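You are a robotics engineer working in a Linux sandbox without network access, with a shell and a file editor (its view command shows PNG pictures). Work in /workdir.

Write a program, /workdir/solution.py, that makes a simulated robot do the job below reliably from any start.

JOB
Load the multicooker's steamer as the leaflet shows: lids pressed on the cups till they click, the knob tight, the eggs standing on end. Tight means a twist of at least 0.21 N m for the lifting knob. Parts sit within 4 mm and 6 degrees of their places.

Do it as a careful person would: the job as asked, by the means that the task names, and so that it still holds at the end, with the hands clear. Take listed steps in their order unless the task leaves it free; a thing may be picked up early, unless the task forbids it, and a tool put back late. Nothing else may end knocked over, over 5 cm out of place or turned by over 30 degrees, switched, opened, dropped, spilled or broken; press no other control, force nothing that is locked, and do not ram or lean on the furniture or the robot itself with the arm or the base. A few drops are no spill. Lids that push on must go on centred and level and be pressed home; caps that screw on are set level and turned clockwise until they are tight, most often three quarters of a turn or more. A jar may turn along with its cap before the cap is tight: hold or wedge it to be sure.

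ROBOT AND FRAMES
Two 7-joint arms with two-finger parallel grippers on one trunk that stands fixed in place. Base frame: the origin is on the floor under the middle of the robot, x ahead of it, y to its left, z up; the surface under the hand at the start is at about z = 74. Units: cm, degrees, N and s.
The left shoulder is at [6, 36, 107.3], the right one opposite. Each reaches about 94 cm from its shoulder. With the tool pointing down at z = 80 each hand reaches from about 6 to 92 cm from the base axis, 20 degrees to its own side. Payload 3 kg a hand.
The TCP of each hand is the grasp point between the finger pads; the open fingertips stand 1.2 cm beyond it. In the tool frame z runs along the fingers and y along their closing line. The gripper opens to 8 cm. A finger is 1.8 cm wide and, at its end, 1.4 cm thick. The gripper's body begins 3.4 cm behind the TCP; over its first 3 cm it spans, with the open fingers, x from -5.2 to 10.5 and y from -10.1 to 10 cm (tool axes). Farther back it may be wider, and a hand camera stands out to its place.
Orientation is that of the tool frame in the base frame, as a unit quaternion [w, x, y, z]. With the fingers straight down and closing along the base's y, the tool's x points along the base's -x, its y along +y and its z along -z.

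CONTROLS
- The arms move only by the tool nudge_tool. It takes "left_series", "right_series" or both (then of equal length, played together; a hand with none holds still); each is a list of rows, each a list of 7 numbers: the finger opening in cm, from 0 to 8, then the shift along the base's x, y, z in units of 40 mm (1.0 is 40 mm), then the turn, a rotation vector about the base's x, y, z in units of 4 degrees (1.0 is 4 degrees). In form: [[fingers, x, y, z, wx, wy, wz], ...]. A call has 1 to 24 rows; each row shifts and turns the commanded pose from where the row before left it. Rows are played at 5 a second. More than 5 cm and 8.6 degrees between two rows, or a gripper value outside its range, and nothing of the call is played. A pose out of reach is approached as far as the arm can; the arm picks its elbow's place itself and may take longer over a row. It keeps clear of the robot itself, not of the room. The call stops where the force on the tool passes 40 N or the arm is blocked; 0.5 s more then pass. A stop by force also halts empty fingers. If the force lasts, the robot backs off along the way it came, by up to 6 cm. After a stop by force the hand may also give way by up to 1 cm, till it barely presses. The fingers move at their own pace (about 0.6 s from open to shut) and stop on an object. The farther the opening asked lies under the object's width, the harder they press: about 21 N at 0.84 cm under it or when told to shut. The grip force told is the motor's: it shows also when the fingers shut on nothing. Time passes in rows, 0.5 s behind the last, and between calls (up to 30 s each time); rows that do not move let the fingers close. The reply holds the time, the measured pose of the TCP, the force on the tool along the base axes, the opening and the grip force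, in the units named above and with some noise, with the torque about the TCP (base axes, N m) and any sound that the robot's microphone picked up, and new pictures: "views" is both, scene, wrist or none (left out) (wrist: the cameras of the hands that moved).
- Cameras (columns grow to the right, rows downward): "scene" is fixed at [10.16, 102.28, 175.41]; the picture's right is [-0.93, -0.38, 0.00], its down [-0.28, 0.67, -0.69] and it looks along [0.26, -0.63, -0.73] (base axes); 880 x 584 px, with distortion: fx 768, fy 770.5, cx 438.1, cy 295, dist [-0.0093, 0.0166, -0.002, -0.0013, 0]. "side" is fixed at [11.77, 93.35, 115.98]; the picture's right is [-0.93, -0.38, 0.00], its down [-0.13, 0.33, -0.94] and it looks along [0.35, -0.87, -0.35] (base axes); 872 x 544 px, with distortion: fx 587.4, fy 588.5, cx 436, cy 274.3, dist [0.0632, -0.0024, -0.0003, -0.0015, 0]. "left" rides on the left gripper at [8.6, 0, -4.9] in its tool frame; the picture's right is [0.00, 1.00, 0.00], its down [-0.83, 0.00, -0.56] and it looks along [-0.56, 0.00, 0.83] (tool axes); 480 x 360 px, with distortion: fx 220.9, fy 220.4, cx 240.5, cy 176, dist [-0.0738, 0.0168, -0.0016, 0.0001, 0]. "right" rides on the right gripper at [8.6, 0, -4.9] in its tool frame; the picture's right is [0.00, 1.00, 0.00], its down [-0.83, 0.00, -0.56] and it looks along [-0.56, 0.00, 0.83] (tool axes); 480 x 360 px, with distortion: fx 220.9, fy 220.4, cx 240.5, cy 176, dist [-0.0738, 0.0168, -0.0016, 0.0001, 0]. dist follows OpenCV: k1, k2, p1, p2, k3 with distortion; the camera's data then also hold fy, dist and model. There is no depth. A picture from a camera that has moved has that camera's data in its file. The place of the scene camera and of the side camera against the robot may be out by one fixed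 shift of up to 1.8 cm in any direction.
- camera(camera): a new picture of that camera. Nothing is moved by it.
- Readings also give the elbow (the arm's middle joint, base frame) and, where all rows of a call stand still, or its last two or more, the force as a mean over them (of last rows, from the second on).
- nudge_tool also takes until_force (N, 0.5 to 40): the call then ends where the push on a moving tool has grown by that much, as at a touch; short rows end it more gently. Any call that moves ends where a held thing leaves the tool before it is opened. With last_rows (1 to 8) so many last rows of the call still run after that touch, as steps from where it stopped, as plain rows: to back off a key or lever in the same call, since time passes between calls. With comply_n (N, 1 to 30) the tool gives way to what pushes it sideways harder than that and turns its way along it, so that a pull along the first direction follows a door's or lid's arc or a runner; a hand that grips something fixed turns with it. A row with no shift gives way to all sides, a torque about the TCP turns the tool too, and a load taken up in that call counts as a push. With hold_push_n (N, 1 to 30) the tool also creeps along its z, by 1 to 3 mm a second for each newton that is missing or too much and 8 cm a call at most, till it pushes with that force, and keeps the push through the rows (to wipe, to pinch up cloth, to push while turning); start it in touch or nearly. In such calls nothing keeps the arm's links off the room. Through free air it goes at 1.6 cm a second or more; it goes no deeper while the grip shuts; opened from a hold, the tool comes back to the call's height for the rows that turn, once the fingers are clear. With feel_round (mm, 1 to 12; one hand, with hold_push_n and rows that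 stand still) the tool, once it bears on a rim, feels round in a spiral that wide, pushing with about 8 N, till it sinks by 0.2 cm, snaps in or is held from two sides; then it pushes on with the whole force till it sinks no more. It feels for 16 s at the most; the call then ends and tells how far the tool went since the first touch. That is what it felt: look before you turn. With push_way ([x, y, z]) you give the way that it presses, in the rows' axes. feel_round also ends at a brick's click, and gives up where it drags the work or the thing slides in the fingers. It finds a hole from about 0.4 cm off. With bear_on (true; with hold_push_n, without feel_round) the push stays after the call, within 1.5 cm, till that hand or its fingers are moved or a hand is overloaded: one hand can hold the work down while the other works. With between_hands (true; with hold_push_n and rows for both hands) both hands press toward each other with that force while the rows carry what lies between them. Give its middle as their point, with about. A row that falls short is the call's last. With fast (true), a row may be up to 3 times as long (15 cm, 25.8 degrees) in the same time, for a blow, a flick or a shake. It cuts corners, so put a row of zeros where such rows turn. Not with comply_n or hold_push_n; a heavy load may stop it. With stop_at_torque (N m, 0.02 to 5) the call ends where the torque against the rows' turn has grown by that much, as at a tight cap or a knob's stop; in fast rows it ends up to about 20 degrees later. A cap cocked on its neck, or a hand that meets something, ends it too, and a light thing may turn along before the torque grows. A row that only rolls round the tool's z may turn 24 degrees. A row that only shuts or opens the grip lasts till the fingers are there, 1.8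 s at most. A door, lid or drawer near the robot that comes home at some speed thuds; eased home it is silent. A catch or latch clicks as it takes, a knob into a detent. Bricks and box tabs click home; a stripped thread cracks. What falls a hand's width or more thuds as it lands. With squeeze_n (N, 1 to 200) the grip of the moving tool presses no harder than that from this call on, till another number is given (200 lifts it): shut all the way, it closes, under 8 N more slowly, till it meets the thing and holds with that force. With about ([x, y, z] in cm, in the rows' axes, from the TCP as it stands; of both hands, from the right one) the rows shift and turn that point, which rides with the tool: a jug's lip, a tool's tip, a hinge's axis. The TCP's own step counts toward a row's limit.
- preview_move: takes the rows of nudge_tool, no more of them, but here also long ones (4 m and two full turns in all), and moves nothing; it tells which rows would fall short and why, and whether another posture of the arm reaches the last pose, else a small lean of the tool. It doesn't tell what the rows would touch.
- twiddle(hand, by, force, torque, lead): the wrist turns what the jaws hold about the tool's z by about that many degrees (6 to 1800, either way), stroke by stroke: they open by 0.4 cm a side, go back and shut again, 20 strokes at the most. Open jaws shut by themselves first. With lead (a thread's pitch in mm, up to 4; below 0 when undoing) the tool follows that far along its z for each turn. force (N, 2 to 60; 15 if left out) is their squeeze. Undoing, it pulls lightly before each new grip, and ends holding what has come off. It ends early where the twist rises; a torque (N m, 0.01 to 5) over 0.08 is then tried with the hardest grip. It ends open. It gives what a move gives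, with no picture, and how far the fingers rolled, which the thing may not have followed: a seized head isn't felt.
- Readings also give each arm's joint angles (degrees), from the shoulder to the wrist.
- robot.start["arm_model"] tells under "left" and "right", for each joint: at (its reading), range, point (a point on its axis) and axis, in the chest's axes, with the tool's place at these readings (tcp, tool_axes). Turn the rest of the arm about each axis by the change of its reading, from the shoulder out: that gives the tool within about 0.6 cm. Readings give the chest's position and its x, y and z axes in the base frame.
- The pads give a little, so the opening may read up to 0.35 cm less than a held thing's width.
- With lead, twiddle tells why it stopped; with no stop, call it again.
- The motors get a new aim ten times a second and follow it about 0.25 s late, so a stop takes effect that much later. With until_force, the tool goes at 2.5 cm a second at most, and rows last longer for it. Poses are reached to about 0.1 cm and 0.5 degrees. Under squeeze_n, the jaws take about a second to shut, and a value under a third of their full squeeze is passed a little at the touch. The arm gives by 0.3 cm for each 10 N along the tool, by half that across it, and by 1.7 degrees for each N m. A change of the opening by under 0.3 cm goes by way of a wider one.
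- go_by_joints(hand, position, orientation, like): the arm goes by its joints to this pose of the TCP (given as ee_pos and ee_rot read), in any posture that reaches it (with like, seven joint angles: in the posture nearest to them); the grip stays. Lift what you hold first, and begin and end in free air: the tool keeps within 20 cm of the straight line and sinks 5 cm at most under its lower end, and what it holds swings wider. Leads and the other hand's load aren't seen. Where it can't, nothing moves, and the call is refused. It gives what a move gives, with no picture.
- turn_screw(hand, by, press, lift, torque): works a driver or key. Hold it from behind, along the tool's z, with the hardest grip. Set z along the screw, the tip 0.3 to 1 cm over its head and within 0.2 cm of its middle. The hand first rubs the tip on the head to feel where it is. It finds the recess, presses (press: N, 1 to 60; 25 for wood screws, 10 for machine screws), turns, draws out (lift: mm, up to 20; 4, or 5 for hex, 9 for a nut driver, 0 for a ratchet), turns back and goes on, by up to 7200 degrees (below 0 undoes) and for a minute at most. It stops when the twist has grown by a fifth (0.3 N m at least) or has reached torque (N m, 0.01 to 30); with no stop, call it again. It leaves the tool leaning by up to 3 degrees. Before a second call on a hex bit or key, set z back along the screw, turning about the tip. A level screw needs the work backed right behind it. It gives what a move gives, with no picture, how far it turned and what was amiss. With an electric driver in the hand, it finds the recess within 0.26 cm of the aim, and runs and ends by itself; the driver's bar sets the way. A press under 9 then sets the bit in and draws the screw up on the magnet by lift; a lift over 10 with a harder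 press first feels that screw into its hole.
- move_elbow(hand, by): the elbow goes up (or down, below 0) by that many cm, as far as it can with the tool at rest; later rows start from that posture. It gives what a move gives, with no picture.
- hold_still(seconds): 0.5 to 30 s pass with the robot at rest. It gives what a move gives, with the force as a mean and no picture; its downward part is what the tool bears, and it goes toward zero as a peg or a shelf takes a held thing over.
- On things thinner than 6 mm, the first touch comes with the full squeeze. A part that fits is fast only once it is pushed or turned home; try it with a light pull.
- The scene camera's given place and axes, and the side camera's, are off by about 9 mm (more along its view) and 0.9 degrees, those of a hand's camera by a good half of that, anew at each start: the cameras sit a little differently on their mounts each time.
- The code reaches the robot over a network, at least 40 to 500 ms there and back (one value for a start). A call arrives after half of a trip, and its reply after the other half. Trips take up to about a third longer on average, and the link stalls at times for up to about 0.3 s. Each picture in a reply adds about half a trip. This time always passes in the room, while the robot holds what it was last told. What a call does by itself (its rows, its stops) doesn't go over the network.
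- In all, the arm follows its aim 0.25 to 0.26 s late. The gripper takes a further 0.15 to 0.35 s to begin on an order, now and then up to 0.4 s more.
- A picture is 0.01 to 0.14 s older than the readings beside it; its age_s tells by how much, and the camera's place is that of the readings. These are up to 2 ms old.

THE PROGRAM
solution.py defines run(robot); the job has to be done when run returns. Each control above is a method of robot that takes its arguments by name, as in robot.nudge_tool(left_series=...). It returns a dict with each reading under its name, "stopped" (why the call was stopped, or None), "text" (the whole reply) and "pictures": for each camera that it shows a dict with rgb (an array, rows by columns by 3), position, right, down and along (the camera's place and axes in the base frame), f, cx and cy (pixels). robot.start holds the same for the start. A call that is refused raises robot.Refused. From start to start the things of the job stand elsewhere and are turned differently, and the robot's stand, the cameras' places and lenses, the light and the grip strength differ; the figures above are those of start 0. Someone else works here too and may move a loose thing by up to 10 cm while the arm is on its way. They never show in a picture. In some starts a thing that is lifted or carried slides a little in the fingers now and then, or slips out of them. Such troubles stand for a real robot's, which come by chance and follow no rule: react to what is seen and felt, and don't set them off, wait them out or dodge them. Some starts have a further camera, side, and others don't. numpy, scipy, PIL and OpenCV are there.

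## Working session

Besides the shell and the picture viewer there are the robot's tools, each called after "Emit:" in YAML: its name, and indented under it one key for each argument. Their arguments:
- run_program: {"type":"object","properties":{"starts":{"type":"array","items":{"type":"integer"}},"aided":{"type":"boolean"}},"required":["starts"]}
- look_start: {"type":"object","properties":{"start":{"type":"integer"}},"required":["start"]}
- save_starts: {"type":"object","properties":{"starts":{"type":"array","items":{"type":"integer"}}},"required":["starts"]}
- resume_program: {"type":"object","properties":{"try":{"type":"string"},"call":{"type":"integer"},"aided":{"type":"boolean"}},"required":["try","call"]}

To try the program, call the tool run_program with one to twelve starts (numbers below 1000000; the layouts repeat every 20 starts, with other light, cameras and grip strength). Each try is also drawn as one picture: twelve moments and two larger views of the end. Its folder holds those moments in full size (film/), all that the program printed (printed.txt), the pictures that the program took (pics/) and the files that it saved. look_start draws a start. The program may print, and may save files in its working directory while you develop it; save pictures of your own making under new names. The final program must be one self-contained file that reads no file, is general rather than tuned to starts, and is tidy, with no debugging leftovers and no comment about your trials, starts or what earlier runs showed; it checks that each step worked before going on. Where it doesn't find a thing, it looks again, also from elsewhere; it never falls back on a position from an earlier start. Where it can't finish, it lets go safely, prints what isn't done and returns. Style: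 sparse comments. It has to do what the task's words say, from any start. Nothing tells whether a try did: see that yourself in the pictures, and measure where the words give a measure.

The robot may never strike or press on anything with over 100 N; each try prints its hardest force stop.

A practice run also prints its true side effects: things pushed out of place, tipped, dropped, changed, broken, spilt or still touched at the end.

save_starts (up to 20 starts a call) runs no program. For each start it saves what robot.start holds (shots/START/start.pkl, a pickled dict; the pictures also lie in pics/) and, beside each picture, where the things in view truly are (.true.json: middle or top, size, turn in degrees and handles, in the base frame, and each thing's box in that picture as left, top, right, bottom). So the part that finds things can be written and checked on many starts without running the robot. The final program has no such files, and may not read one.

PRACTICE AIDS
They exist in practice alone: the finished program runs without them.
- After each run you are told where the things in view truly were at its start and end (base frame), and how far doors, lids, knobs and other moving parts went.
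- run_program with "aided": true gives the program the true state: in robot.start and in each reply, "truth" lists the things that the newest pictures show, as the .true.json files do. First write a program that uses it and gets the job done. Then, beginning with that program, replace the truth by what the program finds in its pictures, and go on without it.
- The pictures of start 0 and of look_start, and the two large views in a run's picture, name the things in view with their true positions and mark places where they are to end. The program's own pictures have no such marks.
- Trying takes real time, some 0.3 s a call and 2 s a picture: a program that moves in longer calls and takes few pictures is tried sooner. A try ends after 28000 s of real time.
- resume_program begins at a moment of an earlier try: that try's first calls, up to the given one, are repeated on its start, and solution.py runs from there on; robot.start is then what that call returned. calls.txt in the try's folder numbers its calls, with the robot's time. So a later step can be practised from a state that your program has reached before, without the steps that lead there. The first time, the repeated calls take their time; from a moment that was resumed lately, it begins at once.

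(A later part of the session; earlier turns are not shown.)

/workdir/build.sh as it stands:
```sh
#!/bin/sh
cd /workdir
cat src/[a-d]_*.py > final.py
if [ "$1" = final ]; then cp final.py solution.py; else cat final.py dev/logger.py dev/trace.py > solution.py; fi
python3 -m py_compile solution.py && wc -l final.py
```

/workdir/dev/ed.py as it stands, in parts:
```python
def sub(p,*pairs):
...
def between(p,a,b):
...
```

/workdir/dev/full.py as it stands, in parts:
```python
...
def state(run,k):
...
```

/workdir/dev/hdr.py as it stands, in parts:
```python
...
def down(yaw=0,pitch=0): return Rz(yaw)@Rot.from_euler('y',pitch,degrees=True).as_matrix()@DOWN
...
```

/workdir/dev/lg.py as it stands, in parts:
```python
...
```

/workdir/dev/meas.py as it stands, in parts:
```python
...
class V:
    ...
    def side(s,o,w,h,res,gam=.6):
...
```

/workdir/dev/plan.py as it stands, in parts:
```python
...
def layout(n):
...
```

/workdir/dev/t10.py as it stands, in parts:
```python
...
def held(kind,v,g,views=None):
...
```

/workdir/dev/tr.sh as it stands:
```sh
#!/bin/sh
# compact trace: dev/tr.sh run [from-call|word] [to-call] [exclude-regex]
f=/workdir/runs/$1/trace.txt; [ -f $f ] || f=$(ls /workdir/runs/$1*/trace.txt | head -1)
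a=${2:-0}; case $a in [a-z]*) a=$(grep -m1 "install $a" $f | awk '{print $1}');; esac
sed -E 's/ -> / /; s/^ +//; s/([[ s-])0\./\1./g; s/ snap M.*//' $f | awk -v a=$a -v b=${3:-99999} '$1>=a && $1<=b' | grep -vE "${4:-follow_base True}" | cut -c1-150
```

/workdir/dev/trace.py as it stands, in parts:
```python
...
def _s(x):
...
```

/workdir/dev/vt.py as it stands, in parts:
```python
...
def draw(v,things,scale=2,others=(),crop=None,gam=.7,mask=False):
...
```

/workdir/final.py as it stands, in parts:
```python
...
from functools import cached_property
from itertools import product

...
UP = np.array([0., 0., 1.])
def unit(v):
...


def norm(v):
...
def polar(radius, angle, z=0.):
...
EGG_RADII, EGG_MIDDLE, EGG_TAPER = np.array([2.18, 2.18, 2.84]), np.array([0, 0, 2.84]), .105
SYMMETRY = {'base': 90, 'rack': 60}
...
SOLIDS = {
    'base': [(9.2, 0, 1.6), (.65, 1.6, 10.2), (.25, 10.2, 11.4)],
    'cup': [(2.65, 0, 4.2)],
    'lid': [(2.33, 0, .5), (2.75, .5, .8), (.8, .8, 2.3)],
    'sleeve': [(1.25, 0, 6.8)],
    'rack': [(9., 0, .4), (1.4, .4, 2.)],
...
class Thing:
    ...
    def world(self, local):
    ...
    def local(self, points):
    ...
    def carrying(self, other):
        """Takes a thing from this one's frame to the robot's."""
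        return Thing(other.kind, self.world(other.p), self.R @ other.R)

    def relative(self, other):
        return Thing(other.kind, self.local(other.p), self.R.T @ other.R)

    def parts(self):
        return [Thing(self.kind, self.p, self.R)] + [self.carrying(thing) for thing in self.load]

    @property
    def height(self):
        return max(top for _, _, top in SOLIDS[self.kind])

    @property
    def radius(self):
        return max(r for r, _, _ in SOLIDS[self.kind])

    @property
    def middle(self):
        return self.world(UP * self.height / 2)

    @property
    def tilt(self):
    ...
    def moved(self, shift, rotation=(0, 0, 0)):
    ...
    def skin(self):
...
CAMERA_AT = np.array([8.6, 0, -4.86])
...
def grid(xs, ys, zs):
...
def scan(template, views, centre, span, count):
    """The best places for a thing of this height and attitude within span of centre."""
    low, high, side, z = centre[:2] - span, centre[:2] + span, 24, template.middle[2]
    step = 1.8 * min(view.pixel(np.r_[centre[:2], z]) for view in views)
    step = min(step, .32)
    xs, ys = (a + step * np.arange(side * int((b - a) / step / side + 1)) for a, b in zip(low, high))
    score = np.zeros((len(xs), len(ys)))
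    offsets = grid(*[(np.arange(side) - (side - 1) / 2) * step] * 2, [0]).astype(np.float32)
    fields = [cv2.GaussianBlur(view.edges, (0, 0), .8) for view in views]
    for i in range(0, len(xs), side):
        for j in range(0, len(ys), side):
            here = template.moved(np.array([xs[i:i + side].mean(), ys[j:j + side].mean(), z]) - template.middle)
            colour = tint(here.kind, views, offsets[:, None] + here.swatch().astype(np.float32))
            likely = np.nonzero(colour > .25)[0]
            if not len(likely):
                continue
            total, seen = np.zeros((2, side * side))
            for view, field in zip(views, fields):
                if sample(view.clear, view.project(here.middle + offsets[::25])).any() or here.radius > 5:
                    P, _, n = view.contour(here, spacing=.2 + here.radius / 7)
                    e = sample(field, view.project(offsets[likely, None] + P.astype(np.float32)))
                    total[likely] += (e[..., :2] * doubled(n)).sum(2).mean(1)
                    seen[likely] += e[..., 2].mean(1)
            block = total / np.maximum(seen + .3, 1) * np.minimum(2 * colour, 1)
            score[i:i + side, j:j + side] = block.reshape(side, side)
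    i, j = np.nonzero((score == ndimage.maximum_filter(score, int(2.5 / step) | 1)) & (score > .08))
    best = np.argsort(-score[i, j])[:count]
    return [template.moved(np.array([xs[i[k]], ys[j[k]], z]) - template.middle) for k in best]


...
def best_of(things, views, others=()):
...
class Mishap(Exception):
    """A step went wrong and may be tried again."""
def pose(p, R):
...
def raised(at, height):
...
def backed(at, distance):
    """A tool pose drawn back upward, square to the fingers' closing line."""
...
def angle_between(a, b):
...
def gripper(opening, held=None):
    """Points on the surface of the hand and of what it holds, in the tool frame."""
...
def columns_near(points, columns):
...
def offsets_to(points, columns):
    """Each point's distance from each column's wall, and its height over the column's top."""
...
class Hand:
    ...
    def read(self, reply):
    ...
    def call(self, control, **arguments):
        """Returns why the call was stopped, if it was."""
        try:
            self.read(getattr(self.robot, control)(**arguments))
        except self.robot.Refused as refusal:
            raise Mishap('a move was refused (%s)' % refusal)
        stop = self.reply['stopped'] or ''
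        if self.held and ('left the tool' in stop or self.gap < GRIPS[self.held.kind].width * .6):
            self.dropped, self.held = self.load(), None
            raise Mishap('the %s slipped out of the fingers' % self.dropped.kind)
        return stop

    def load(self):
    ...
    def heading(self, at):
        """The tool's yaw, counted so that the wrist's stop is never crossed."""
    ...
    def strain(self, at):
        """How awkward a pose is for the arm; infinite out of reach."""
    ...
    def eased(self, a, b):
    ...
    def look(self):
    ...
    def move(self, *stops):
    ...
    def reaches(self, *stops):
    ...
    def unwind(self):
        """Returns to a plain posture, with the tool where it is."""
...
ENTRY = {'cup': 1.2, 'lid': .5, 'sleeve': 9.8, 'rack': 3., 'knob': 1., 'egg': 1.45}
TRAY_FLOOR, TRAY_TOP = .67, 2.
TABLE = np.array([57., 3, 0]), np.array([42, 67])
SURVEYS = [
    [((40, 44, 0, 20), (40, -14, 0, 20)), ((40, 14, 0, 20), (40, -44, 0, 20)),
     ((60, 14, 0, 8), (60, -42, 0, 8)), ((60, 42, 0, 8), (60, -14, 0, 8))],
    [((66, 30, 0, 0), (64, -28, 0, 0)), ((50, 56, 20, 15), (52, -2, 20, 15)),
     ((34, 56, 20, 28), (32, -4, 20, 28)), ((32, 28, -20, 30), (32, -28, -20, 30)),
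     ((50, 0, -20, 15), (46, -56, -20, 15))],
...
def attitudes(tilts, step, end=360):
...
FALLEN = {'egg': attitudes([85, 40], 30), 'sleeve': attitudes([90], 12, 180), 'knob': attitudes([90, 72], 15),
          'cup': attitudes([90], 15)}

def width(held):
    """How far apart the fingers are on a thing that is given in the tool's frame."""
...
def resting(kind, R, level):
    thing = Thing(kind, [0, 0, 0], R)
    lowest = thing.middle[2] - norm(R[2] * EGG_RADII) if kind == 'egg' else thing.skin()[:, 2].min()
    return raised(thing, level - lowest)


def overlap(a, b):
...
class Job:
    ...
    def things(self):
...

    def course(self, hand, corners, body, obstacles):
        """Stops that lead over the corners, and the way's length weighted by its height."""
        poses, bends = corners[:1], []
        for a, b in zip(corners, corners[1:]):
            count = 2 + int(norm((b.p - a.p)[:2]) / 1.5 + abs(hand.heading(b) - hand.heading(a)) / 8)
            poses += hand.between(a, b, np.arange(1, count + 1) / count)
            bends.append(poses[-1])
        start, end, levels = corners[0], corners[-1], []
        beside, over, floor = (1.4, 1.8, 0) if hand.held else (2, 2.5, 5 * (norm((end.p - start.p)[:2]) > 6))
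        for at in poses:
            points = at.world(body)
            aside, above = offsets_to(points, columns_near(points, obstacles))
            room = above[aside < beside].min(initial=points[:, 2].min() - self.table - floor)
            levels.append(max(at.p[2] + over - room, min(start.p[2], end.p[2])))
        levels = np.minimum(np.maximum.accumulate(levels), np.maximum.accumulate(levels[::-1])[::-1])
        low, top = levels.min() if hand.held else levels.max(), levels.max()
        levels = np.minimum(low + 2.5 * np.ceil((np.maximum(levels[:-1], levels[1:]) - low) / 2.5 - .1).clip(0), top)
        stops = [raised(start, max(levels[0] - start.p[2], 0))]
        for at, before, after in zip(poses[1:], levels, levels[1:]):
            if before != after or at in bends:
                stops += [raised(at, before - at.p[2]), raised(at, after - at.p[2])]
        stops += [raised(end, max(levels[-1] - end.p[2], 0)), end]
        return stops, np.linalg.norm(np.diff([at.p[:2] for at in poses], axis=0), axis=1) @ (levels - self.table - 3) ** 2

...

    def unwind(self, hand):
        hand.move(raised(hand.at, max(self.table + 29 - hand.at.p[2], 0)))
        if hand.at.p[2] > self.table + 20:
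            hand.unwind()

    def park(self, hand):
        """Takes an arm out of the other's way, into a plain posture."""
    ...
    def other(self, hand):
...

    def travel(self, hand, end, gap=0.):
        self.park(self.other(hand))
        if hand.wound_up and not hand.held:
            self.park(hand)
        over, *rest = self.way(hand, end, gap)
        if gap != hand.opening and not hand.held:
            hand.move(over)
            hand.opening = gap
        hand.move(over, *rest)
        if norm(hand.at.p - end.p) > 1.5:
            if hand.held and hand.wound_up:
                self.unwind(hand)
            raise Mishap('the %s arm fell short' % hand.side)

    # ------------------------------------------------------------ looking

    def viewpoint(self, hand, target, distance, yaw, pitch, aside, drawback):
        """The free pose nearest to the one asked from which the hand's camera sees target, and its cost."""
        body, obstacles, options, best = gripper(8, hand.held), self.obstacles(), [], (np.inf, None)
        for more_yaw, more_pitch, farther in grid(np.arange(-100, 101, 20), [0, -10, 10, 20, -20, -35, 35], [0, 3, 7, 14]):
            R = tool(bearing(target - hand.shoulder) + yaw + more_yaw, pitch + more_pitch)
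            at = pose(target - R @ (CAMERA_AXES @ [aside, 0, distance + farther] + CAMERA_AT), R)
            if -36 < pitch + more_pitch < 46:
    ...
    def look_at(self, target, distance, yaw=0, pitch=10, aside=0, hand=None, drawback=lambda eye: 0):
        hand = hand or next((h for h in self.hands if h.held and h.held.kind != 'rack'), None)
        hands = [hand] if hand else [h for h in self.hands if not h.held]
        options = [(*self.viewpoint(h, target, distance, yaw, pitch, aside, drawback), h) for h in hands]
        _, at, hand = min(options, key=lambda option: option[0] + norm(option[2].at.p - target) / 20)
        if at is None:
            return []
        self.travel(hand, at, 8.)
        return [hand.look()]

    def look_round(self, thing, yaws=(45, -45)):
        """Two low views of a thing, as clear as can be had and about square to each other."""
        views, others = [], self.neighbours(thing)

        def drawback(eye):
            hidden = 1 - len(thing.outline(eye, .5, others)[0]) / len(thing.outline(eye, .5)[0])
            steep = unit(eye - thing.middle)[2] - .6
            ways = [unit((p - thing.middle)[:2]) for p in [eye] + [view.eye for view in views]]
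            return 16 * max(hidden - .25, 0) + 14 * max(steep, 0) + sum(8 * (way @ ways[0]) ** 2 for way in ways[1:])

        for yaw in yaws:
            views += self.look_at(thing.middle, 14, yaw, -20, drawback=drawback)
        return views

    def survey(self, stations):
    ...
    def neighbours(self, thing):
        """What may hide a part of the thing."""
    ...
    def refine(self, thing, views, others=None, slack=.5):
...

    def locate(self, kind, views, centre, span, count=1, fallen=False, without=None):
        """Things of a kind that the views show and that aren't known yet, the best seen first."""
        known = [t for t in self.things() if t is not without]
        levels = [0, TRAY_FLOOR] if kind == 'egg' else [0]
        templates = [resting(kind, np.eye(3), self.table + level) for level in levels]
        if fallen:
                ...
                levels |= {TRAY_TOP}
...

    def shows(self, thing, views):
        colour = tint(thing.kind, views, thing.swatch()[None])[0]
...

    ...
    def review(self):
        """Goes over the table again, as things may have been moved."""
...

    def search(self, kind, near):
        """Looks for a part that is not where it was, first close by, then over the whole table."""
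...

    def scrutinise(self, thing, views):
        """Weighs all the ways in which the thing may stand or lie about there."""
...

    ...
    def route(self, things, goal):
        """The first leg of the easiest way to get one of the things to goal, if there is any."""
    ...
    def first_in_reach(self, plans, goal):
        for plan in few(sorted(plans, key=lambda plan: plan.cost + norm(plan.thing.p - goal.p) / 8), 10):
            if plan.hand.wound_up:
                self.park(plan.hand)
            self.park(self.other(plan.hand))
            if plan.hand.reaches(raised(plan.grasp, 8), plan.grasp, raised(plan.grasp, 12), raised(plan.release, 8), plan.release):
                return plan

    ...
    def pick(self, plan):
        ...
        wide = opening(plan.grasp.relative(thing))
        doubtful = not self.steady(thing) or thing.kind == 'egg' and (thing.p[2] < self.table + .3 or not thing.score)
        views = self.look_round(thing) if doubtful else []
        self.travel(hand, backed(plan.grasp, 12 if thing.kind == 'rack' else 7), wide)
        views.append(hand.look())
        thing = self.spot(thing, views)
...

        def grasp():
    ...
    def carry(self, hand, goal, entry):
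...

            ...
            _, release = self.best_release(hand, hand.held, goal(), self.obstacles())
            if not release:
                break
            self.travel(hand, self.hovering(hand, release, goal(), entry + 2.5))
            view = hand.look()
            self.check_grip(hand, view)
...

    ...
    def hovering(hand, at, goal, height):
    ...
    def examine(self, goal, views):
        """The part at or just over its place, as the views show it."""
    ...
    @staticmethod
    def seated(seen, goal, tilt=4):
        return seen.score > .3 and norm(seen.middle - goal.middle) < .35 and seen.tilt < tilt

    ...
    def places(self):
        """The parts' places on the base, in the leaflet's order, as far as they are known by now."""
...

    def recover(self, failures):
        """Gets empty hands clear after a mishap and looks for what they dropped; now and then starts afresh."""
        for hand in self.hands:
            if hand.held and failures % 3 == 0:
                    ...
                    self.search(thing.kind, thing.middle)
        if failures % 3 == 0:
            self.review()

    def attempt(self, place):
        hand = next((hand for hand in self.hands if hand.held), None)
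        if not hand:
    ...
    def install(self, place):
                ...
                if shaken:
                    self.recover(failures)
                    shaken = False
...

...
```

View /workdir/view/tray.png

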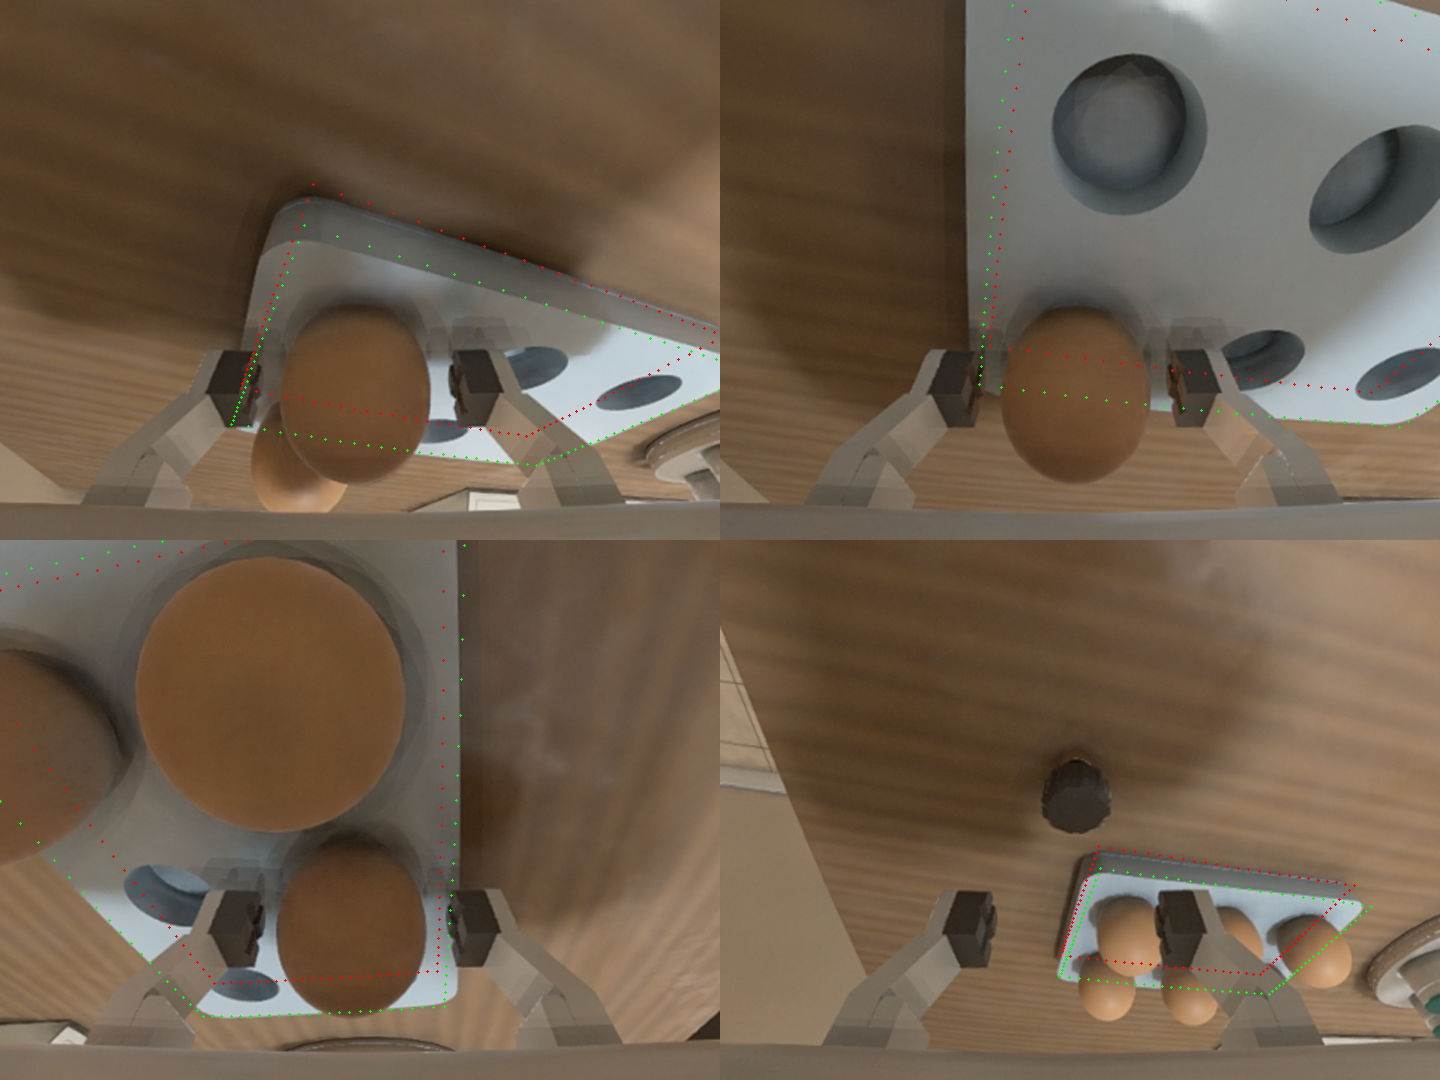

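```bash
cd /workdir && cp -r src src_024 && cat dev/ed.py && cat > /tmp/e.py <<'EOF'
exec(open('/workdir/dev/ed.py').read())
sub(A,'from itertools import product','from itertools import product, takewhile')
sub(B,"""    i, j = np.nonzero((score == ndimage.maximum_filter(score, int(2.5 / step) | 1)) & (score > .08))
""","""    score *= np.outer(xs < high[0] + 1, ys < high[1] + 1)
    i, j = np.nonzero((score == ndimage.maximum_filter(score, int(2.5 / step) | 1)) & (score > .08))
""")
sub(C,"""            self.dropped, self.held = self.load(), None
            raise Mishap('the %s slipped out of the fingers' % self.dropped.kind)
        return stop
""","""            self.lose()
        return stop

    def lose(self):
        self.dropped, self.held = self.load(), None
        raise Mishap('the %s slipped out of the fingers' % self.dropped.kind)
""")
s=open(D).read()
a=s.index("    def course(self"); b=s.index("    def unwind(self, hand)")
s=s[:a]+'''    def levels(self, hand, poses, body, obstacles):
        """The tool's height on each stretch between the poses."""
        start, end, needs = poses[0].p, poses[-1].p, []
        beside, over, floor = (1.2, 1.8, 0) if hand.held else (2, 2.5, 5 * (norm((end - start)[:2]) > 6))
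        for at in poses:
            points = at.world(body)
            aside, above = offsets_to(points, columns_near(points, obstacles))
            needs.append(at.p[2] + over - above[aside < beside].min(initial=points[:, 2].min() - self.table - floor))
        needs = np.maximum(needs[:-1], needs[1:])
        if not hand.held:
            return np.full(len(needs), max(needs.max(), min(start[2], end[2])))
        if hand.held.kind == 'egg':
            safe = self.table + SAFE_FALL + hand.at.p[2] - hand.load().bottom
            needs[needs < safe + over - .3] = safe
        steps = np.minimum(needs.min() + 2.5 * np.ceil((needs - needs.min()) / 2.5 - .1), needs.max())
        return ndimage.grey_closing(np.r_[start[2], steps, end[2]], 7, mode='nearest')[1:-1]

    def course(self, hand, corners, body, obstacles):
        """The cost of the way over the corners, which grows with its height, and its stops."""
        poses, bends = corners[:1], []
        for a, b in zip(corners, corners[1:]):
            count = 2 + int(norm((b.p - a.p)[:2]) / 1.5 + abs(hand.heading(b) - hand.heading(a)) / 8)
            poses += hand.between(a, b, np.arange(1, count + 1) / count)
            bends.append(poses[-1])
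        start, end, levels = corners[0], corners[-1], self.levels(hand, poses, body, obstacles)
        stops = [raised(start, max(levels[0] - start.p[2], 0))]
        for at, before, after in zip(poses[1:], levels, levels[1:]):
            if before != after or at in bends:
                stops += [raised(at, before - at.p[2]), raised(at, after - at.p[2])]
        stops += [raised(end, max(levels[-1] - end.p[2], 0)), end]
        fall = levels - self.table - (hand.at.p[2] - hand.load().bottom if hand.held else 0)
        lengths = [norm((b.p - a.p)[:2]) + angle_between(a, b) / 5 for a, b in zip(poses, poses[1:])]
        return lengths @ (fall + 10 * (fall > SAFE_FALL + .1)) + 4 * len(stops), stops

    def way(self, hand, end, gap):
        """An empty hand goes up, across and down. A load stays low, and goes round tall things rather than over."""
        body, obstacles = gripper(max(hand.gap, gap), hand.held), self.obstacles()

        def cheapest(corners, detours):
            free = [at for at in detours if hand.strain(raised(at, 5)) < 3 and (np.abs(at.p - TABLE[0])[:2] < TABLE[1] - 10).all()]
            return min([corners] + [corners + [at] for at in free],
                       key=lambda option: self.course(hand, option + [end], body, obstacles)[0])

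        corners, across = [hand.at], np.cross(UP, end.p - hand.at.p)
        if hand.held and norm(across) > 10:
            corners = cheapest(corners, [pose(hand.at.p + shift, hand.at.R) for shift in polar(7, np.arange(0, 360, 30))])
            corners = cheapest(corners, [pose(at.p + shift * unit(across), at.R) for at, shift in
                                         product(hand.between(corners[-1], end, [.5, .85]), (-14, -7, 7, 14))])
        return self.course(hand, corners + [end], body, obstacles)[1]

'''+s[b:]
a=s.index("    def travel(self"); b=s.index("    # ------------------------------------------------------------ looking")
s=s[:a]+'''    def make_room(self, hand):
        self.park(self.other(hand))
        if hand.wound_up and not hand.held:
            self.park(hand)

    def travel(self, hand, end, gap=0.):
        """Tells whether the hand got there."""
        self.make_room(hand)
        over, *rest = self.way(hand, end, gap)
        if hand.held and hand.load().bottom < self.table + 1:
            # A load that has sunk to the fingertips is left where it is, not taken higher.
            low = list(takewhile(lambda at: at.p[2] < over.p[2] + .1, rest))
            hand.move(over, *low)
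            if hand.gap < width(hand.held) - .45 and hand.load().bottom < self.table + 3:
                hand.lose()
            over, rest = hand.at, rest[len(low):]
        elif gap != hand.opening and not hand.held:
            hand.move(over)
            hand.opening = gap
        hand.move(over, *rest)
        arrived = norm(hand.at.p - end.p) < 1.5
        if hand.held and hand.wound_up and not arrived:
            self.unwind(hand)
        return arrived

'''+s[b:]
a=s.index("        options = [(*self.viewpoint(h, target"); b=s.index("    def look_round(self")
s=s[:a]+'''        barred = []

        def cost(eye):
            return drawback(eye) + 30 * any(norm(eye - other) < 6 for other in barred)

        for _ in range(5):
            options = [(*self.viewpoint(h, target, distance, yaw, pitch, aside, cost), h) for h in hands]
            _, at, hand = min(options, key=lambda option: option[0] + norm(option[2].at.p - target) / 20)
            if at is None:
                break
            self.make_room(hand)
            if hand.reaches(raised(hand.at, max(at.p[2] - hand.at.p[2], 0)), at):
                self.travel(hand, at, 8.)
                return [hand.look()]
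            barred.append(at.world(CAMERA_AT))
        return []

'''+s[b:]
a=s.index("    def locate(self"); b=s.index("    def shows(self")
s=s[:a]+'''    def shelves(self, kind):
        """The middle and the radius of each raised surface on which a dropped thing may come to rest."""
        if kind == 'rack':
            return [(self.base.world(UP * 6.4), 8)]
        found = [(t.world(UP * SOLIDS[t.kind][0][2]), t.radius) for t in self.things() if t.kind in SYMMETRY]
        return found + ([(self.tray.world(UP * TRAY_TOP), 11)] if self.tray else [])

    def templates(self, kind, centre, span, fallen):
        """The ways in which a thing may rest, each with the middle and the span of the area where it may."""
        for level in [0, TRAY_FLOOR] if kind == 'egg' else [0]:
            yield resting(kind, np.eye(3), self.table + level), centre, span
        if fallen:
            yield from ((resting(kind, R, self.table), centre, span) for R in FALLEN[kind])
            for top, radius in self.shelves(kind):
                low, high = np.maximum(centre[:2] - span, top[:2] - radius), np.minimum(centre[:2] + span, top[:2] + radius)
                for R in [np.eye(3)] + FALLEN[kind] * (kind != 'rack') if (low < high).all() else []:
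                    yield resting(kind, R, top[2]), (low + high) / 2, (high - low) / 2

    def locate(self, kind, views, centre, span, count=1, fallen=False, without=None):
        """Things of a kind that the views show and that aren't known yet, the best seen first."""
        known, found, chosen = [t for t in self.things() if t is not without], [], []
        for template, *area in self.templates(kind, centre, span, fallen):
            steady = self.steady(template)
            solid = [t for t in known if t.kind == kind or steady or max(t.radius, template.radius) < 5]
            for thing in scan(template, views, *area, count + 4 if steady else 2):
                if kind in SYMMETRY:
                    thing = best_of([thing.moved(0, thing.R[:, 2] * yaw) for yaw in range(0, SYMMETRY[kind], 4)], views)
                if not any(overlap(thing, t) for t in solid):
                    found.append(self.refine(thing, views, [t for t in self.neighbours(thing) if t is not without]))
        for thing in sorted(found, key=self.merit, reverse=True):
            if self.shows(thing, views) and not any(overlap(thing, other) for other in chosen):
                chosen.append(thing)
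        return chosen[:count]

'''+s[b:]
a=s.index("    def search(self"); b=s.index("    def scrutinise(self")
s=s[:a]+'''    def candidates(self, kind, near):
        """What looks like such a part: first close by, then over the whole table."""
        views = []
        for distance, yaw, pitch in ((24, 0, 20), (26, 50, 5), (36, -50, 15)):
            views += self.look_at(np.r_[near[:2], self.table + 2], distance, yaw, pitch)
            if len(views) > 1:
                found = self.locate(kind, views, near, distance - 10, 2, fallen=True)
                found += [self.examine(self.base.carrying(place), views) for place in self.places() if place.kind == kind]
                yield from sorted((thing for thing in found if self.shows(thing, views)), key=self.merit, reverse=True)
        for stations in SURVEYS:
            views = self.survey(stations)
            for fallen in (False, True):
                yield from self.locate(kind, views, *TABLE, 3, fallen)

    def search(self, kind, near):
        """Looks for a part that is not where it was, till a close look confirms it."""
        dismissed = []
        for thing in self.candidates(kind, near):
            if not any(overlap(thing, other) and thing.score < other.score + .1 for other in dismissed):
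                close = self.look_round(thing)
                seen = self.scrutinise(thing, close) if close else thing
                if not close or self.shows(seen, close):
                    return self.loose.append(seen)
                dismissed.append(thing)

'''+s[b:]
open(D,'w').write(s)
sub(D,"TRAY_FLOOR, TRAY_TOP = .67, 2.\n","TRAY_FLOOR, TRAY_TOP = .67, 2.\nSAFE_FALL = 2.45\n",
"""          'cup': attitudes([90], 15)}""","""          'cup': attitudes([90], 15), 'rack': attitudes([7, 16, 26], 45), 'lid': []}""",
"""    thing = Thing(kind, [0, 0, 0], R)
    lowest = thing.middle[2] - norm(R[2] * EGG_RADII) if kind == 'egg' else thing.skin()[:, 2].min()
    return raised(thing, level - lowest)
""","""    thing = Thing(kind, [0, 0, 0], R)
    return raised(thing, level - thing.bottom)
""",
"self.look_at(thing.middle, 14, yaw, -20, drawback=drawback)","self.look_at(thing.middle, max(14, 2.4 * thing.radius), yaw, -20, drawback=drawback)",
"""            if plan.hand.wound_up:
                self.park(plan.hand)
            self.park(self.other(plan.hand))
""","""            self.make_room(plan.hand)
""",
"""        doubtful = not self.steady(thing) or thing.kind == 'egg' and (thing.p[2] < self.table + .3 or not thing.score)
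""","""        doubtful = not (self.steady(thing) and thing.score) or thing.kind == 'egg' and thing.p[2] < self.table + .3
""",
"""        self.travel(hand, backed(plan.grasp, 12 if thing.kind == 'rack' else 7), wide)
""","""        if not self.travel(hand, backed(plan.grasp, 12 if thing.kind == 'rack' else 7), wide):
            raise Mishap('the %s arm fell short' % hand.side)
""",
"""            if not release:
                break
            self.travel(hand, self.hovering(hand, release, goal(), entry + 2.5))
""","""            if not (release and self.travel(hand, self.hovering(hand, release, goal(), entry + 2.5))):
                break
""",
"def seated(seen, goal, tilt=4):","def seated(seen, goal, tilt=5):",
"""    def recover(self, failures):
        \"\"\"Gets empty hands clear after a mishap and looks for what they dropped; now and then starts afresh.\"\"\"
""","""    def recover(self, kind, failures):
        \"\"\"Gets empty hands clear after a mishap and looks for what they dropped; now and then starts afresh.\"\"\"
""",
"""        if failures % 3 == 0:
            self.review()
""","""        if failures % 3 == 0:
            self.review()
        for thing in self.loose:
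            thing.score *= thing.kind != kind or failures == 1
""",
"self.recover(failures)","self.recover(place.kind, failures)")
sub(B,"""    @property
    def tilt(self):""","""    @property
    def bottom(self):
        return self.middle[2] - norm(self.R[2] * EGG_RADII) if self.kind == 'egg' else self.skin()[:, 2].min()

    @property
    def tilt(self):""")
EOF
python3 /tmp/e.py && ./build.sh && cat dev/plan.py
```

```text
def sub(p,*pairs):
    s=open(p).read()
    for a,b in zip(pairs[::2],pairs[1::2]):
        assert s.count(a)==1,(s.count(a),a)
        s=s.replace(a,b)
    open(p,'w').write(s)
def between(p,a,b):
    s=open(p).read(); i=s.index(a); return s[i:s.index(b,i)]
A,B,C,D='src/a_head.py','src/b_vision.py','src/c_motion.py','src/d_job.py'
1625 final.py
exec(open('dev/full.py').read())
import pickle,json
def layout(n):
    st=pickle.load(open('shots/%d/start.pkl'%n,'rb')); job=Job(Fake(st))
    T=[]
    for f in glob.glob('shots/%d/pics/*.true.json'%n)+glob.glob('shots/%d/*.true.json'%n):
        d=json.load(open(f)); T+=d if isinstance(d,list) else d['things']
    eggs=[]
    for t in true_things(T):
        if t.kind=='base': job.base=Thing('base',[*t.p[:2],74],t.R)
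        elif not any(overlap(t,u) for u in job.loose):
            job.loose.append(t if t.tilt>20 else Thing(t.kind,[*t.p[:2],74.67 if t.p[2]>74.4 else 74],t.R))
    E=[t for t in job.loose if t.kind=='egg' and t.p[2]>74.4 and t.tilt<20]
    R=E[0].R
    for Q in (R,R@spin(90)):
        q=np.array([e.p for e in E])@Q
        if np.ptp(q[:,0])>10: job.tray=Thing('tray',Q@[(q[:,0].max()+q[:,0].min())/2,(q[:,1].max()+q[:,1].min())/2,74],Q)
    job.park=lambda h:None
    return job
def simulate(job,only='egg'):
    out=[]
    for _ in range(40):
        if not job.places(): break
        place=job.places()[0]; things=[t for t in job.loose if t.kind==place.kind]
        if not things or only and place.kind!=only:
            if things: job.loose.remove(things[0]); job.vacated.append(things[0])
            job.base.load.append(place); continue
        goal=job.base.carrying(place); t0=time.time()
        p=job.route(things,goal)
        if not p: out.append('%s NONE'%place.kind); job.base.load.append(place); continue
        job.loose.remove(p.thing)
        if job.steady(p.thing): job.vacated.append(p.thing)
        pit=lambda a:round(np.degrees(np.arcsin(a.R[2,0])))
        out.append('%s%s%.0f(%d,%d)'%('' if p.goal is goal else '>',p.hand.side[0],p.cost,pit(p.grasp),pit(p.release)))
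        if p.goal is goal: job.base.load.append(place)
        else: job.loose.append(Thing(p.goal.kind,p.goal.p,p.goal.R))
    return out
if __name__=='__main__' and len(sys.argv)>2:
    for n in map(int,sys.argv[2:]):
        job=layout(n); t0=time.time(); print(n,job.base.p[:2],*simulate(job,sys.argv[1].strip('-')),'%.0fs'%(time.time()-t0),flush=True)
```

```bash
cd /workdir && cat > dev/paths.py <<'EOF'
import sys
args=sys.argv[1:]; sys.argv=sys.argv[:1]
exec(open('dev/plan.py').read())
def surface(job,p):
    z=74
    if (np.abs(job.tray.local(p)[:2])<[10.3,6.9]).all(): z=76
    if norm((p-job.base.p)[:2])<8.5: z=82.8
    return z
def trial(n,only):
    job=layout(n); out=[]; paths=[]
    for _ in range(40):
        if not job.places(): break
        place=job.places()[0]; things=[t for t in job.loose if t.kind==place.kind]
        if not things or only and place.kind!=only:
            if things: job.loose.remove(things[0]); job.vacated.append(things[0])
            job.base.load.append(place); continue
        goal=job.base.carrying(place); p=job.route(things,goal)
        if not p: job.base.load.append(place); continue
        job.loose.remove(p.thing); h=p.hand; h.at=p.grasp; h.held=p.grasp.relative(p.thing); h.gap=width(h.held)
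        if job.steady(p.thing): job.vacated.append(p.thing)
        t0=time.time(); stops=job.way(h,job.hovering(h,p.release,p.goal,ENTRY[place.kind]+2.5),0.); cpu=time.time()-t0
        poses=[q for a,b in zip([h.at]+stops,stops) for q in h.eased(a,b)]
        foot=np.array([[*q.carrying(h.held).middle[:2],q.carrying(h.held).p[2]] for q in poses]); paths.append(foot)
        bad=np.array([f[2]-surface(job,f)>2.65 for f in foot])
        out.append('%s%.1f/%.1f/%.1f'%(h.side[0],.2*np.argmax(bad) if bad.any() else 99,.2*bad.sum(),.2*len(bad)))
        h.held=None
        if p.goal is goal: job.base.load.append(place)
        else: job.loose.append(Thing(p.goal.kind,p.goal.p,p.goal.R))
    return n,out,cpu,paths,job.base.p,job.tray.world(grid([-10.3,10.3],[-6.9,6.9],[0]))[[0,1,3,2,0]]
from multiprocessing import Pool
from functools import partial
from PIL import Image
R=Pool(4).map(partial(trial,only=args[0].strip('-')),list(map(int,args[1:])))
ims=[]
for n,out,cpu,paths,b,tr in R:
    print(n,*out,'cpu%.1f'%cpu)
    im=np.full((300,440,3),255,np.uint8); px=lambda p:(int(220-p[1]*4),int(300-(p[0]-18)*4))
    cv2.circle(im,px(b),36,(0,0,0),1); cv2.polylines(im,[np.array([px(p) for p in tr])],0,(0,0,0)); cv2.putText(im,str(n),(5,15),0,.5,(0,0,0))
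    for f in paths:
        for a,c in zip(f,f[1:]): cv2.line(im,px(a),px(c),(0,170,0) if c[2]<76.65 else (255,160,0) if c[2]<81 else (255,0,0),1)
    ims.append(im)
while len(ims)%4: ims.append(ims[0]*0)
Image.fromarray(np.vstack([np.hstack(ims[k:k+4]) for k in range(0,len(ims),4)])).save('view/paths.png')
EOF
nproc; time python3 dev/paths.py egg 0 1 2 3 4 5 6 7 8 9 10 11 12 13 14 15
```

```text
2
0 r6.8/4.4/12.0 r4.8/8.2/13.2 r5.4/3.2/9.2 r8.4/3.4/12.6 r5.6/3.0/9.2 r7.2/4.0/11.4 cpu1.2
1 r2.4/8.2/10.8 r6.6/8.0/14.8 l2.8/3.4/7.2 r2.2/5.2/14.4 r4.0/2.8/7.4 r6.8/4.0/11.0 cpu1.5
2 r7.0/3.4/11.2 r6.2/5.8/13.8 r6.0/3.4/10.2 r8.4/3.2/12.6 r7.0/3.0/10.6 r8.8/3.4/12.4 cpu2.6
3 r2.0/5.4/8.2 r3.6/8.4/12.2 l3.0/3.0/7.0 l3.2/4.6/9.6 r5.0/2.8/8.4 r8.2/3.4/11.8 cpu1.7
4 l2.0/9.2/11.4 l2.0/9.0/11.2 r4.6/3.0/8.4 l8.6/3.4/12.8 r5.6/3.0/9.2 r9.4/4.0/13.6 cpu1.7
5 r5.0/3.8/9.6 r1.6/9.0/10.8 l3.0/3.2/7.0 r2.4/7.6/14.0 r7.0/3.0/10.6 r8.8/4.4/13.4 cpu1.4
6 l0.8/7.8/14.6 l2.6/5.2/11.0 l5.8/4.2/10.6 r6.4/3.2/10.4 r8.2/2.4/11.2 r7.2/4.0/11.4 cpu1.2
7 l8.4/3.4/12.8 l5.0/9.6/14.8 l5.2/3.6/10.2 l8.6/3.0/12.4 r6.0/3.2/9.8 r6.4/4.4/11.0 cpu1.3
8 r5.6/5.0/12.0 r6.4/8.6/15.2 r6.4/3.4/10.4 r5.4/3.0/9.0 r4.6/3.2/8.4 r7.0/3.4/10.6 cpu1.5
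9 r0.6/7.4/12.4 r3.4/8.8/12.4 r4.8/3.0/8.6 r7.6/3.4/11.8 r4.8/2.4/7.8 r7.4/4.0/11.6 cpu1.3
10 l3.0/4.2/9.2 l3.0/11.2/14.4 r5.2/6.2/12.2 r8.6/3.2/12.8 r5.2/3.4/9.2 r0.2/7.6/14.4 r6.2/3.4/9.8 cpu1.7
11 r6.4/4.4/11.6 r4.2/8.8/13.2 r5.4/3.0/9.2 r8.2/3.2/12.2 r5.2/3.0/8.8 r8.2/4.0/12.4 cpu2.6
12 l0.6/4.8/7.2 l2.2/10.8/13.2 r99.0/0.0/2.0 l2.0/5.4/8.4 r8.4/3.4/12.8 r2.4/3.2/6.2 r9.2/3.6/13.0 cpu0.4
13 r4.6/3.4/8.6 r1.6/8.2/10.0 l3.4/3.2/7.2 r6.0/4.4/13.4 l3.8/6.8/10.8 r5.8/8.6/14.6 cpu0.9
14 r6.0/4.6/11.6 r6.8/6.0/14.4 r6.0/3.0/9.8 r10.0/3.2/14.2 r5.6/3.2/9.4 r7.8/4.0/12.0 cpu1.5
15 l4.8/8.6/13.6 l2.4/9.2/11.8 l3.2/3.8/8.6 r6.0/3.0/9.8 r4.2/3.0/8.0 r4.4/4.4/9.0 cpu1.2
real	3m33.921s
user	6m53.390s
sys	0m0.569s
```

View /workdir/view/paths.png

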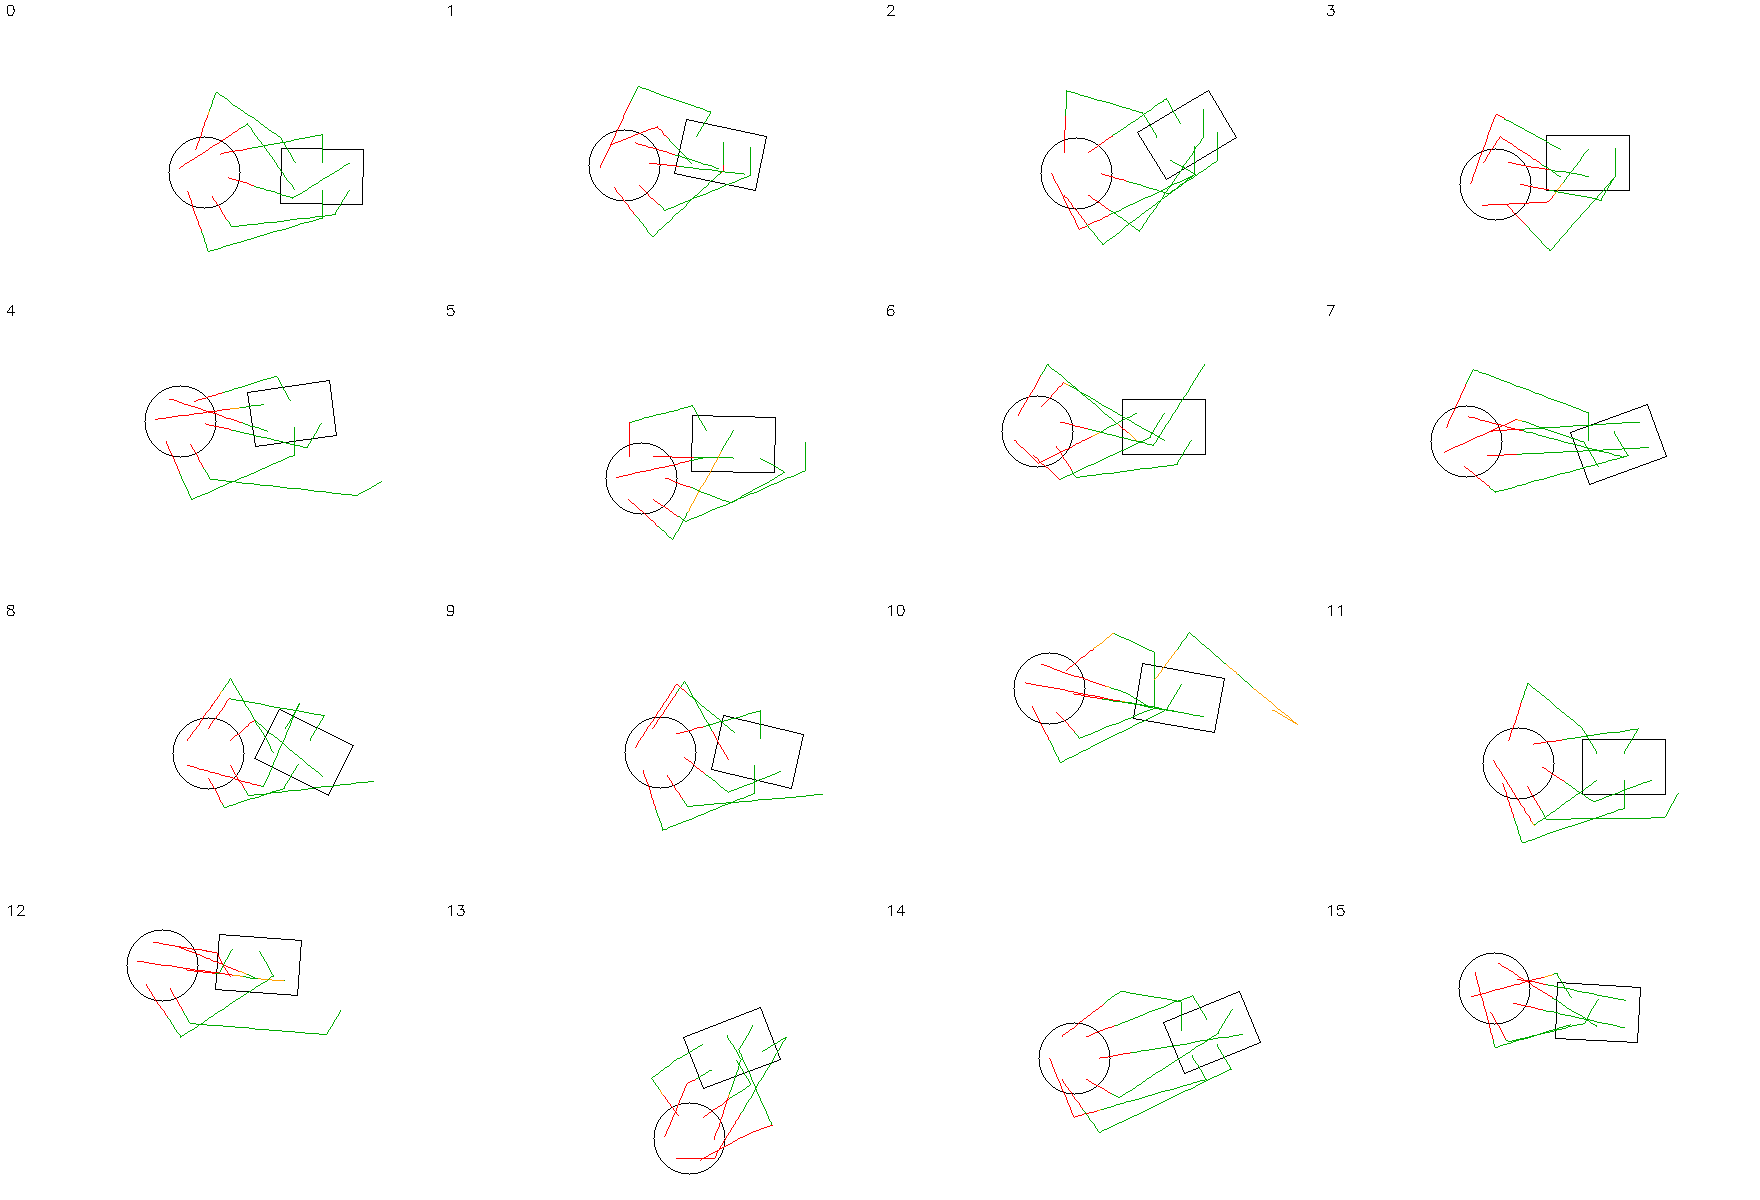

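```bash
cd /workdir && cat > /tmp/e.py <<'EOF'
exec(open('/workdir/dev/ed.py').read())
sub(D,"""        if hand.held.kind == 'egg':
            safe = self.table + SAFE_FALL + hand.at.p[2] - hand.load().bottom
            needs[needs < safe + over - .3] = safe
        steps = np.minimum(needs.min() + 2.5 * np.ceil((needs - needs.min()) / 2.5 - .1), needs.max())
""","""        steps = np.minimum(needs.min() + 2.5 * np.ceil((needs - needs.min()) / 2.5 - .1), needs.max())
        if hand.held.kind == 'egg':
            safe = self.table + SAFE_FALL + hand.at.p[2] - hand.load().bottom
            steps = np.where(needs < safe + over - .4, safe, needs.max())
""")
EOF
python3 /tmp/e.py && ./build.sh && dev/tr.sh 024_start43 rack 300 | cut -c1-150 | head -24; dev/tr.sh 024_start48 rack 300 | cut -c1-150 | head -24
cat > /tmp/r.py <<'EOF'
exec(open('dev/full.py').read())
from PIL import Image
ims=[]
for run,k0,near in (('024_start43',268,[59.8,34.7,82]),('024_start48',253,[56.6,14.9,85])):
    L,job,view=state('runs/'+run,k0)
    job.loose=[t for t in job.loose if t.kind!='rack']
    ks=[k for k in range(k0,k0+14) if L[k][2].get('pictures')][:2]; V=[view(k) for k in ks]
    print(ks,[(t['centre'],t['tilt'],t['yaw']) for t in L[ks[-1]][2]['truth'] if t['name']=='egg rack'])
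    t0=time.time(); F=job.locate('rack',V,np.array(near),16,2,fallen=True); print([(_s(f),f.middle) for f in F],time.time()-t0)
    ims.append(np.hstack([draw(v,F[:1],scale=1.5) for v in V]))
Image.fromarray(np.vstack(ims)).save('view/rack.png')
EOF
python3 /tmp/r.py
```

```text
1625 final.py
258 examine 1v sleeve[54.23 17.60 75.59] t0.6 s.59 off[.13 -.11 -.02] ERR[.10 -.02 -.01] T0
258 install rack 676s
259 route Plan(1.5 left rack grasp<61 39 76 y10 p0> release<54 18 84 y-19 p0>)
261 spot rack[61.36 39.18 74.00] y55.3 s.86 ERR[.06 .08 .00] T0 y0.3
266 pick rack[-.01 -.00 1.80] t179.7 y-45.0 gap 2.69
268 FORCED DROP rack[59.81 34.74 82.00] y0.0 16/45 heard 
270 search rack, [59.81 34.74 83.  ]
274 locate rack x1 rack[59.76 34.71 74.00] y48.8 s.63 ERR[-.04 .01 -.80] T5 y-.2
274 examine 2v rack[54.17 17.43 82.37] t2.4 y87.3 s.03 off[.09 -.23 -.04]
275 route Plan(1.7 left rack grasp<60 35 76 y-56 p0> release<54 18 84 y-19 p0>)
277 spot rack[59.78 34.64 74.00] y48.8 s.50 ERR[-.02 -.06 -.80] T5 y-.2
280 pick RAISED Mishap('the fingers met something over the rack')
283 route Plan(1.7 left rack grasp<60 35 76 y-56 p0> release<54 18 84 y-19 p0>)
285 spot rack[59.78 34.60 74.00] y48.7 s.49 ERR[-.02 -.10 -.80] T5 y-.3
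288 pick RAISED Mishap('the fingers met something over the rack')
290 review 
297 unwind right
298 route Plan(1.7 left rack grasp<60 35 76 y-55 p0> release<54 18 84 y-19 p0>)
300 spot rack[59.79 34.60 74.00] y48.9 s.49 ERR[-.01 -.10 -.80] T5 y-.1
242 examine 1v sleeve[54.69 2.72 75.58] t0.6 s.66 off[-.01 -.04 -.04] ERR[.07 -.05 -.02] T0
242 install rack 646s
243 route Plan(1.4 left rack grasp<59 33 76 y-24 p0> release<55 3 84 y-45 p0>)
245 spot rack[59.19 33.17 74.01] y20.8 s.87 ERR[-.01 -.03 .01] T0 y-.2
250 pick rack[.02 .00 1.81] t179.6 y-44.6 gap 2.66
253 FORCED DROP rack[56.57 14.92 85.45] y0.0 40/59 heard 
255 search rack, [56.57 14.92 86.45]
259 locate rack x0 
259 examine 2v rack[54.65 2.77 83.04] t0.8 y-.2 s.06 off[-.03 -.03 .62]
261 locate rack x0  cpu5
261 examine 3v rack[54.68 2.78 83.01] t0.9 y-.6 s.02 off[.01 -.02 .60]
266 locate rack x0  cpu23
266 locate rack x0  cpu43
271 locate rack x0  cpu35
271 locate rack x0  cpu70
271 search rack, [54.68  2.79 74.01]
279 locate rack x0 
279 examine 2v rack[54.65 2.81 83.61] t1.2 y0.9 s.05 off[-.05 .01 1.20]
281 locate rack x0  cpu7
281 examine 3v rack[54.71 2.81 83.62] t1.0 y1.1 s.05 off[.01 .01 1.20]
286 locate rack x0  cpu36
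286 locate rack x0  cpu59
291 locate rack x0  cpu51
291 locate rack x0  cpu91
[272, 274] [([59.8, 34.7, 75.8], 5, 169.0)]
[('rack[59.75 34.63 74.80] t4.9 y49.3 s0.85', array([59.77, 34.71, 75.79])), ('rack[54.27 18.04 74.73] t6.7 y146.8 s0.49', array([54.2 , 18.13, 75.72]))] 25.100542068481445
[257, 259] [([56.4, 15.5, 78.2], 21, -171.0)]
[('rack[56.49 15.11 77.21] t21.1 y127.0 s0.82', array([56.42, 15.46, 78.15])), ('rack[54.44 2.80 75.21] t2.2 y72.6 s0.46', array([54.43,  2.84, 76.21]))] 38.214595079422
```

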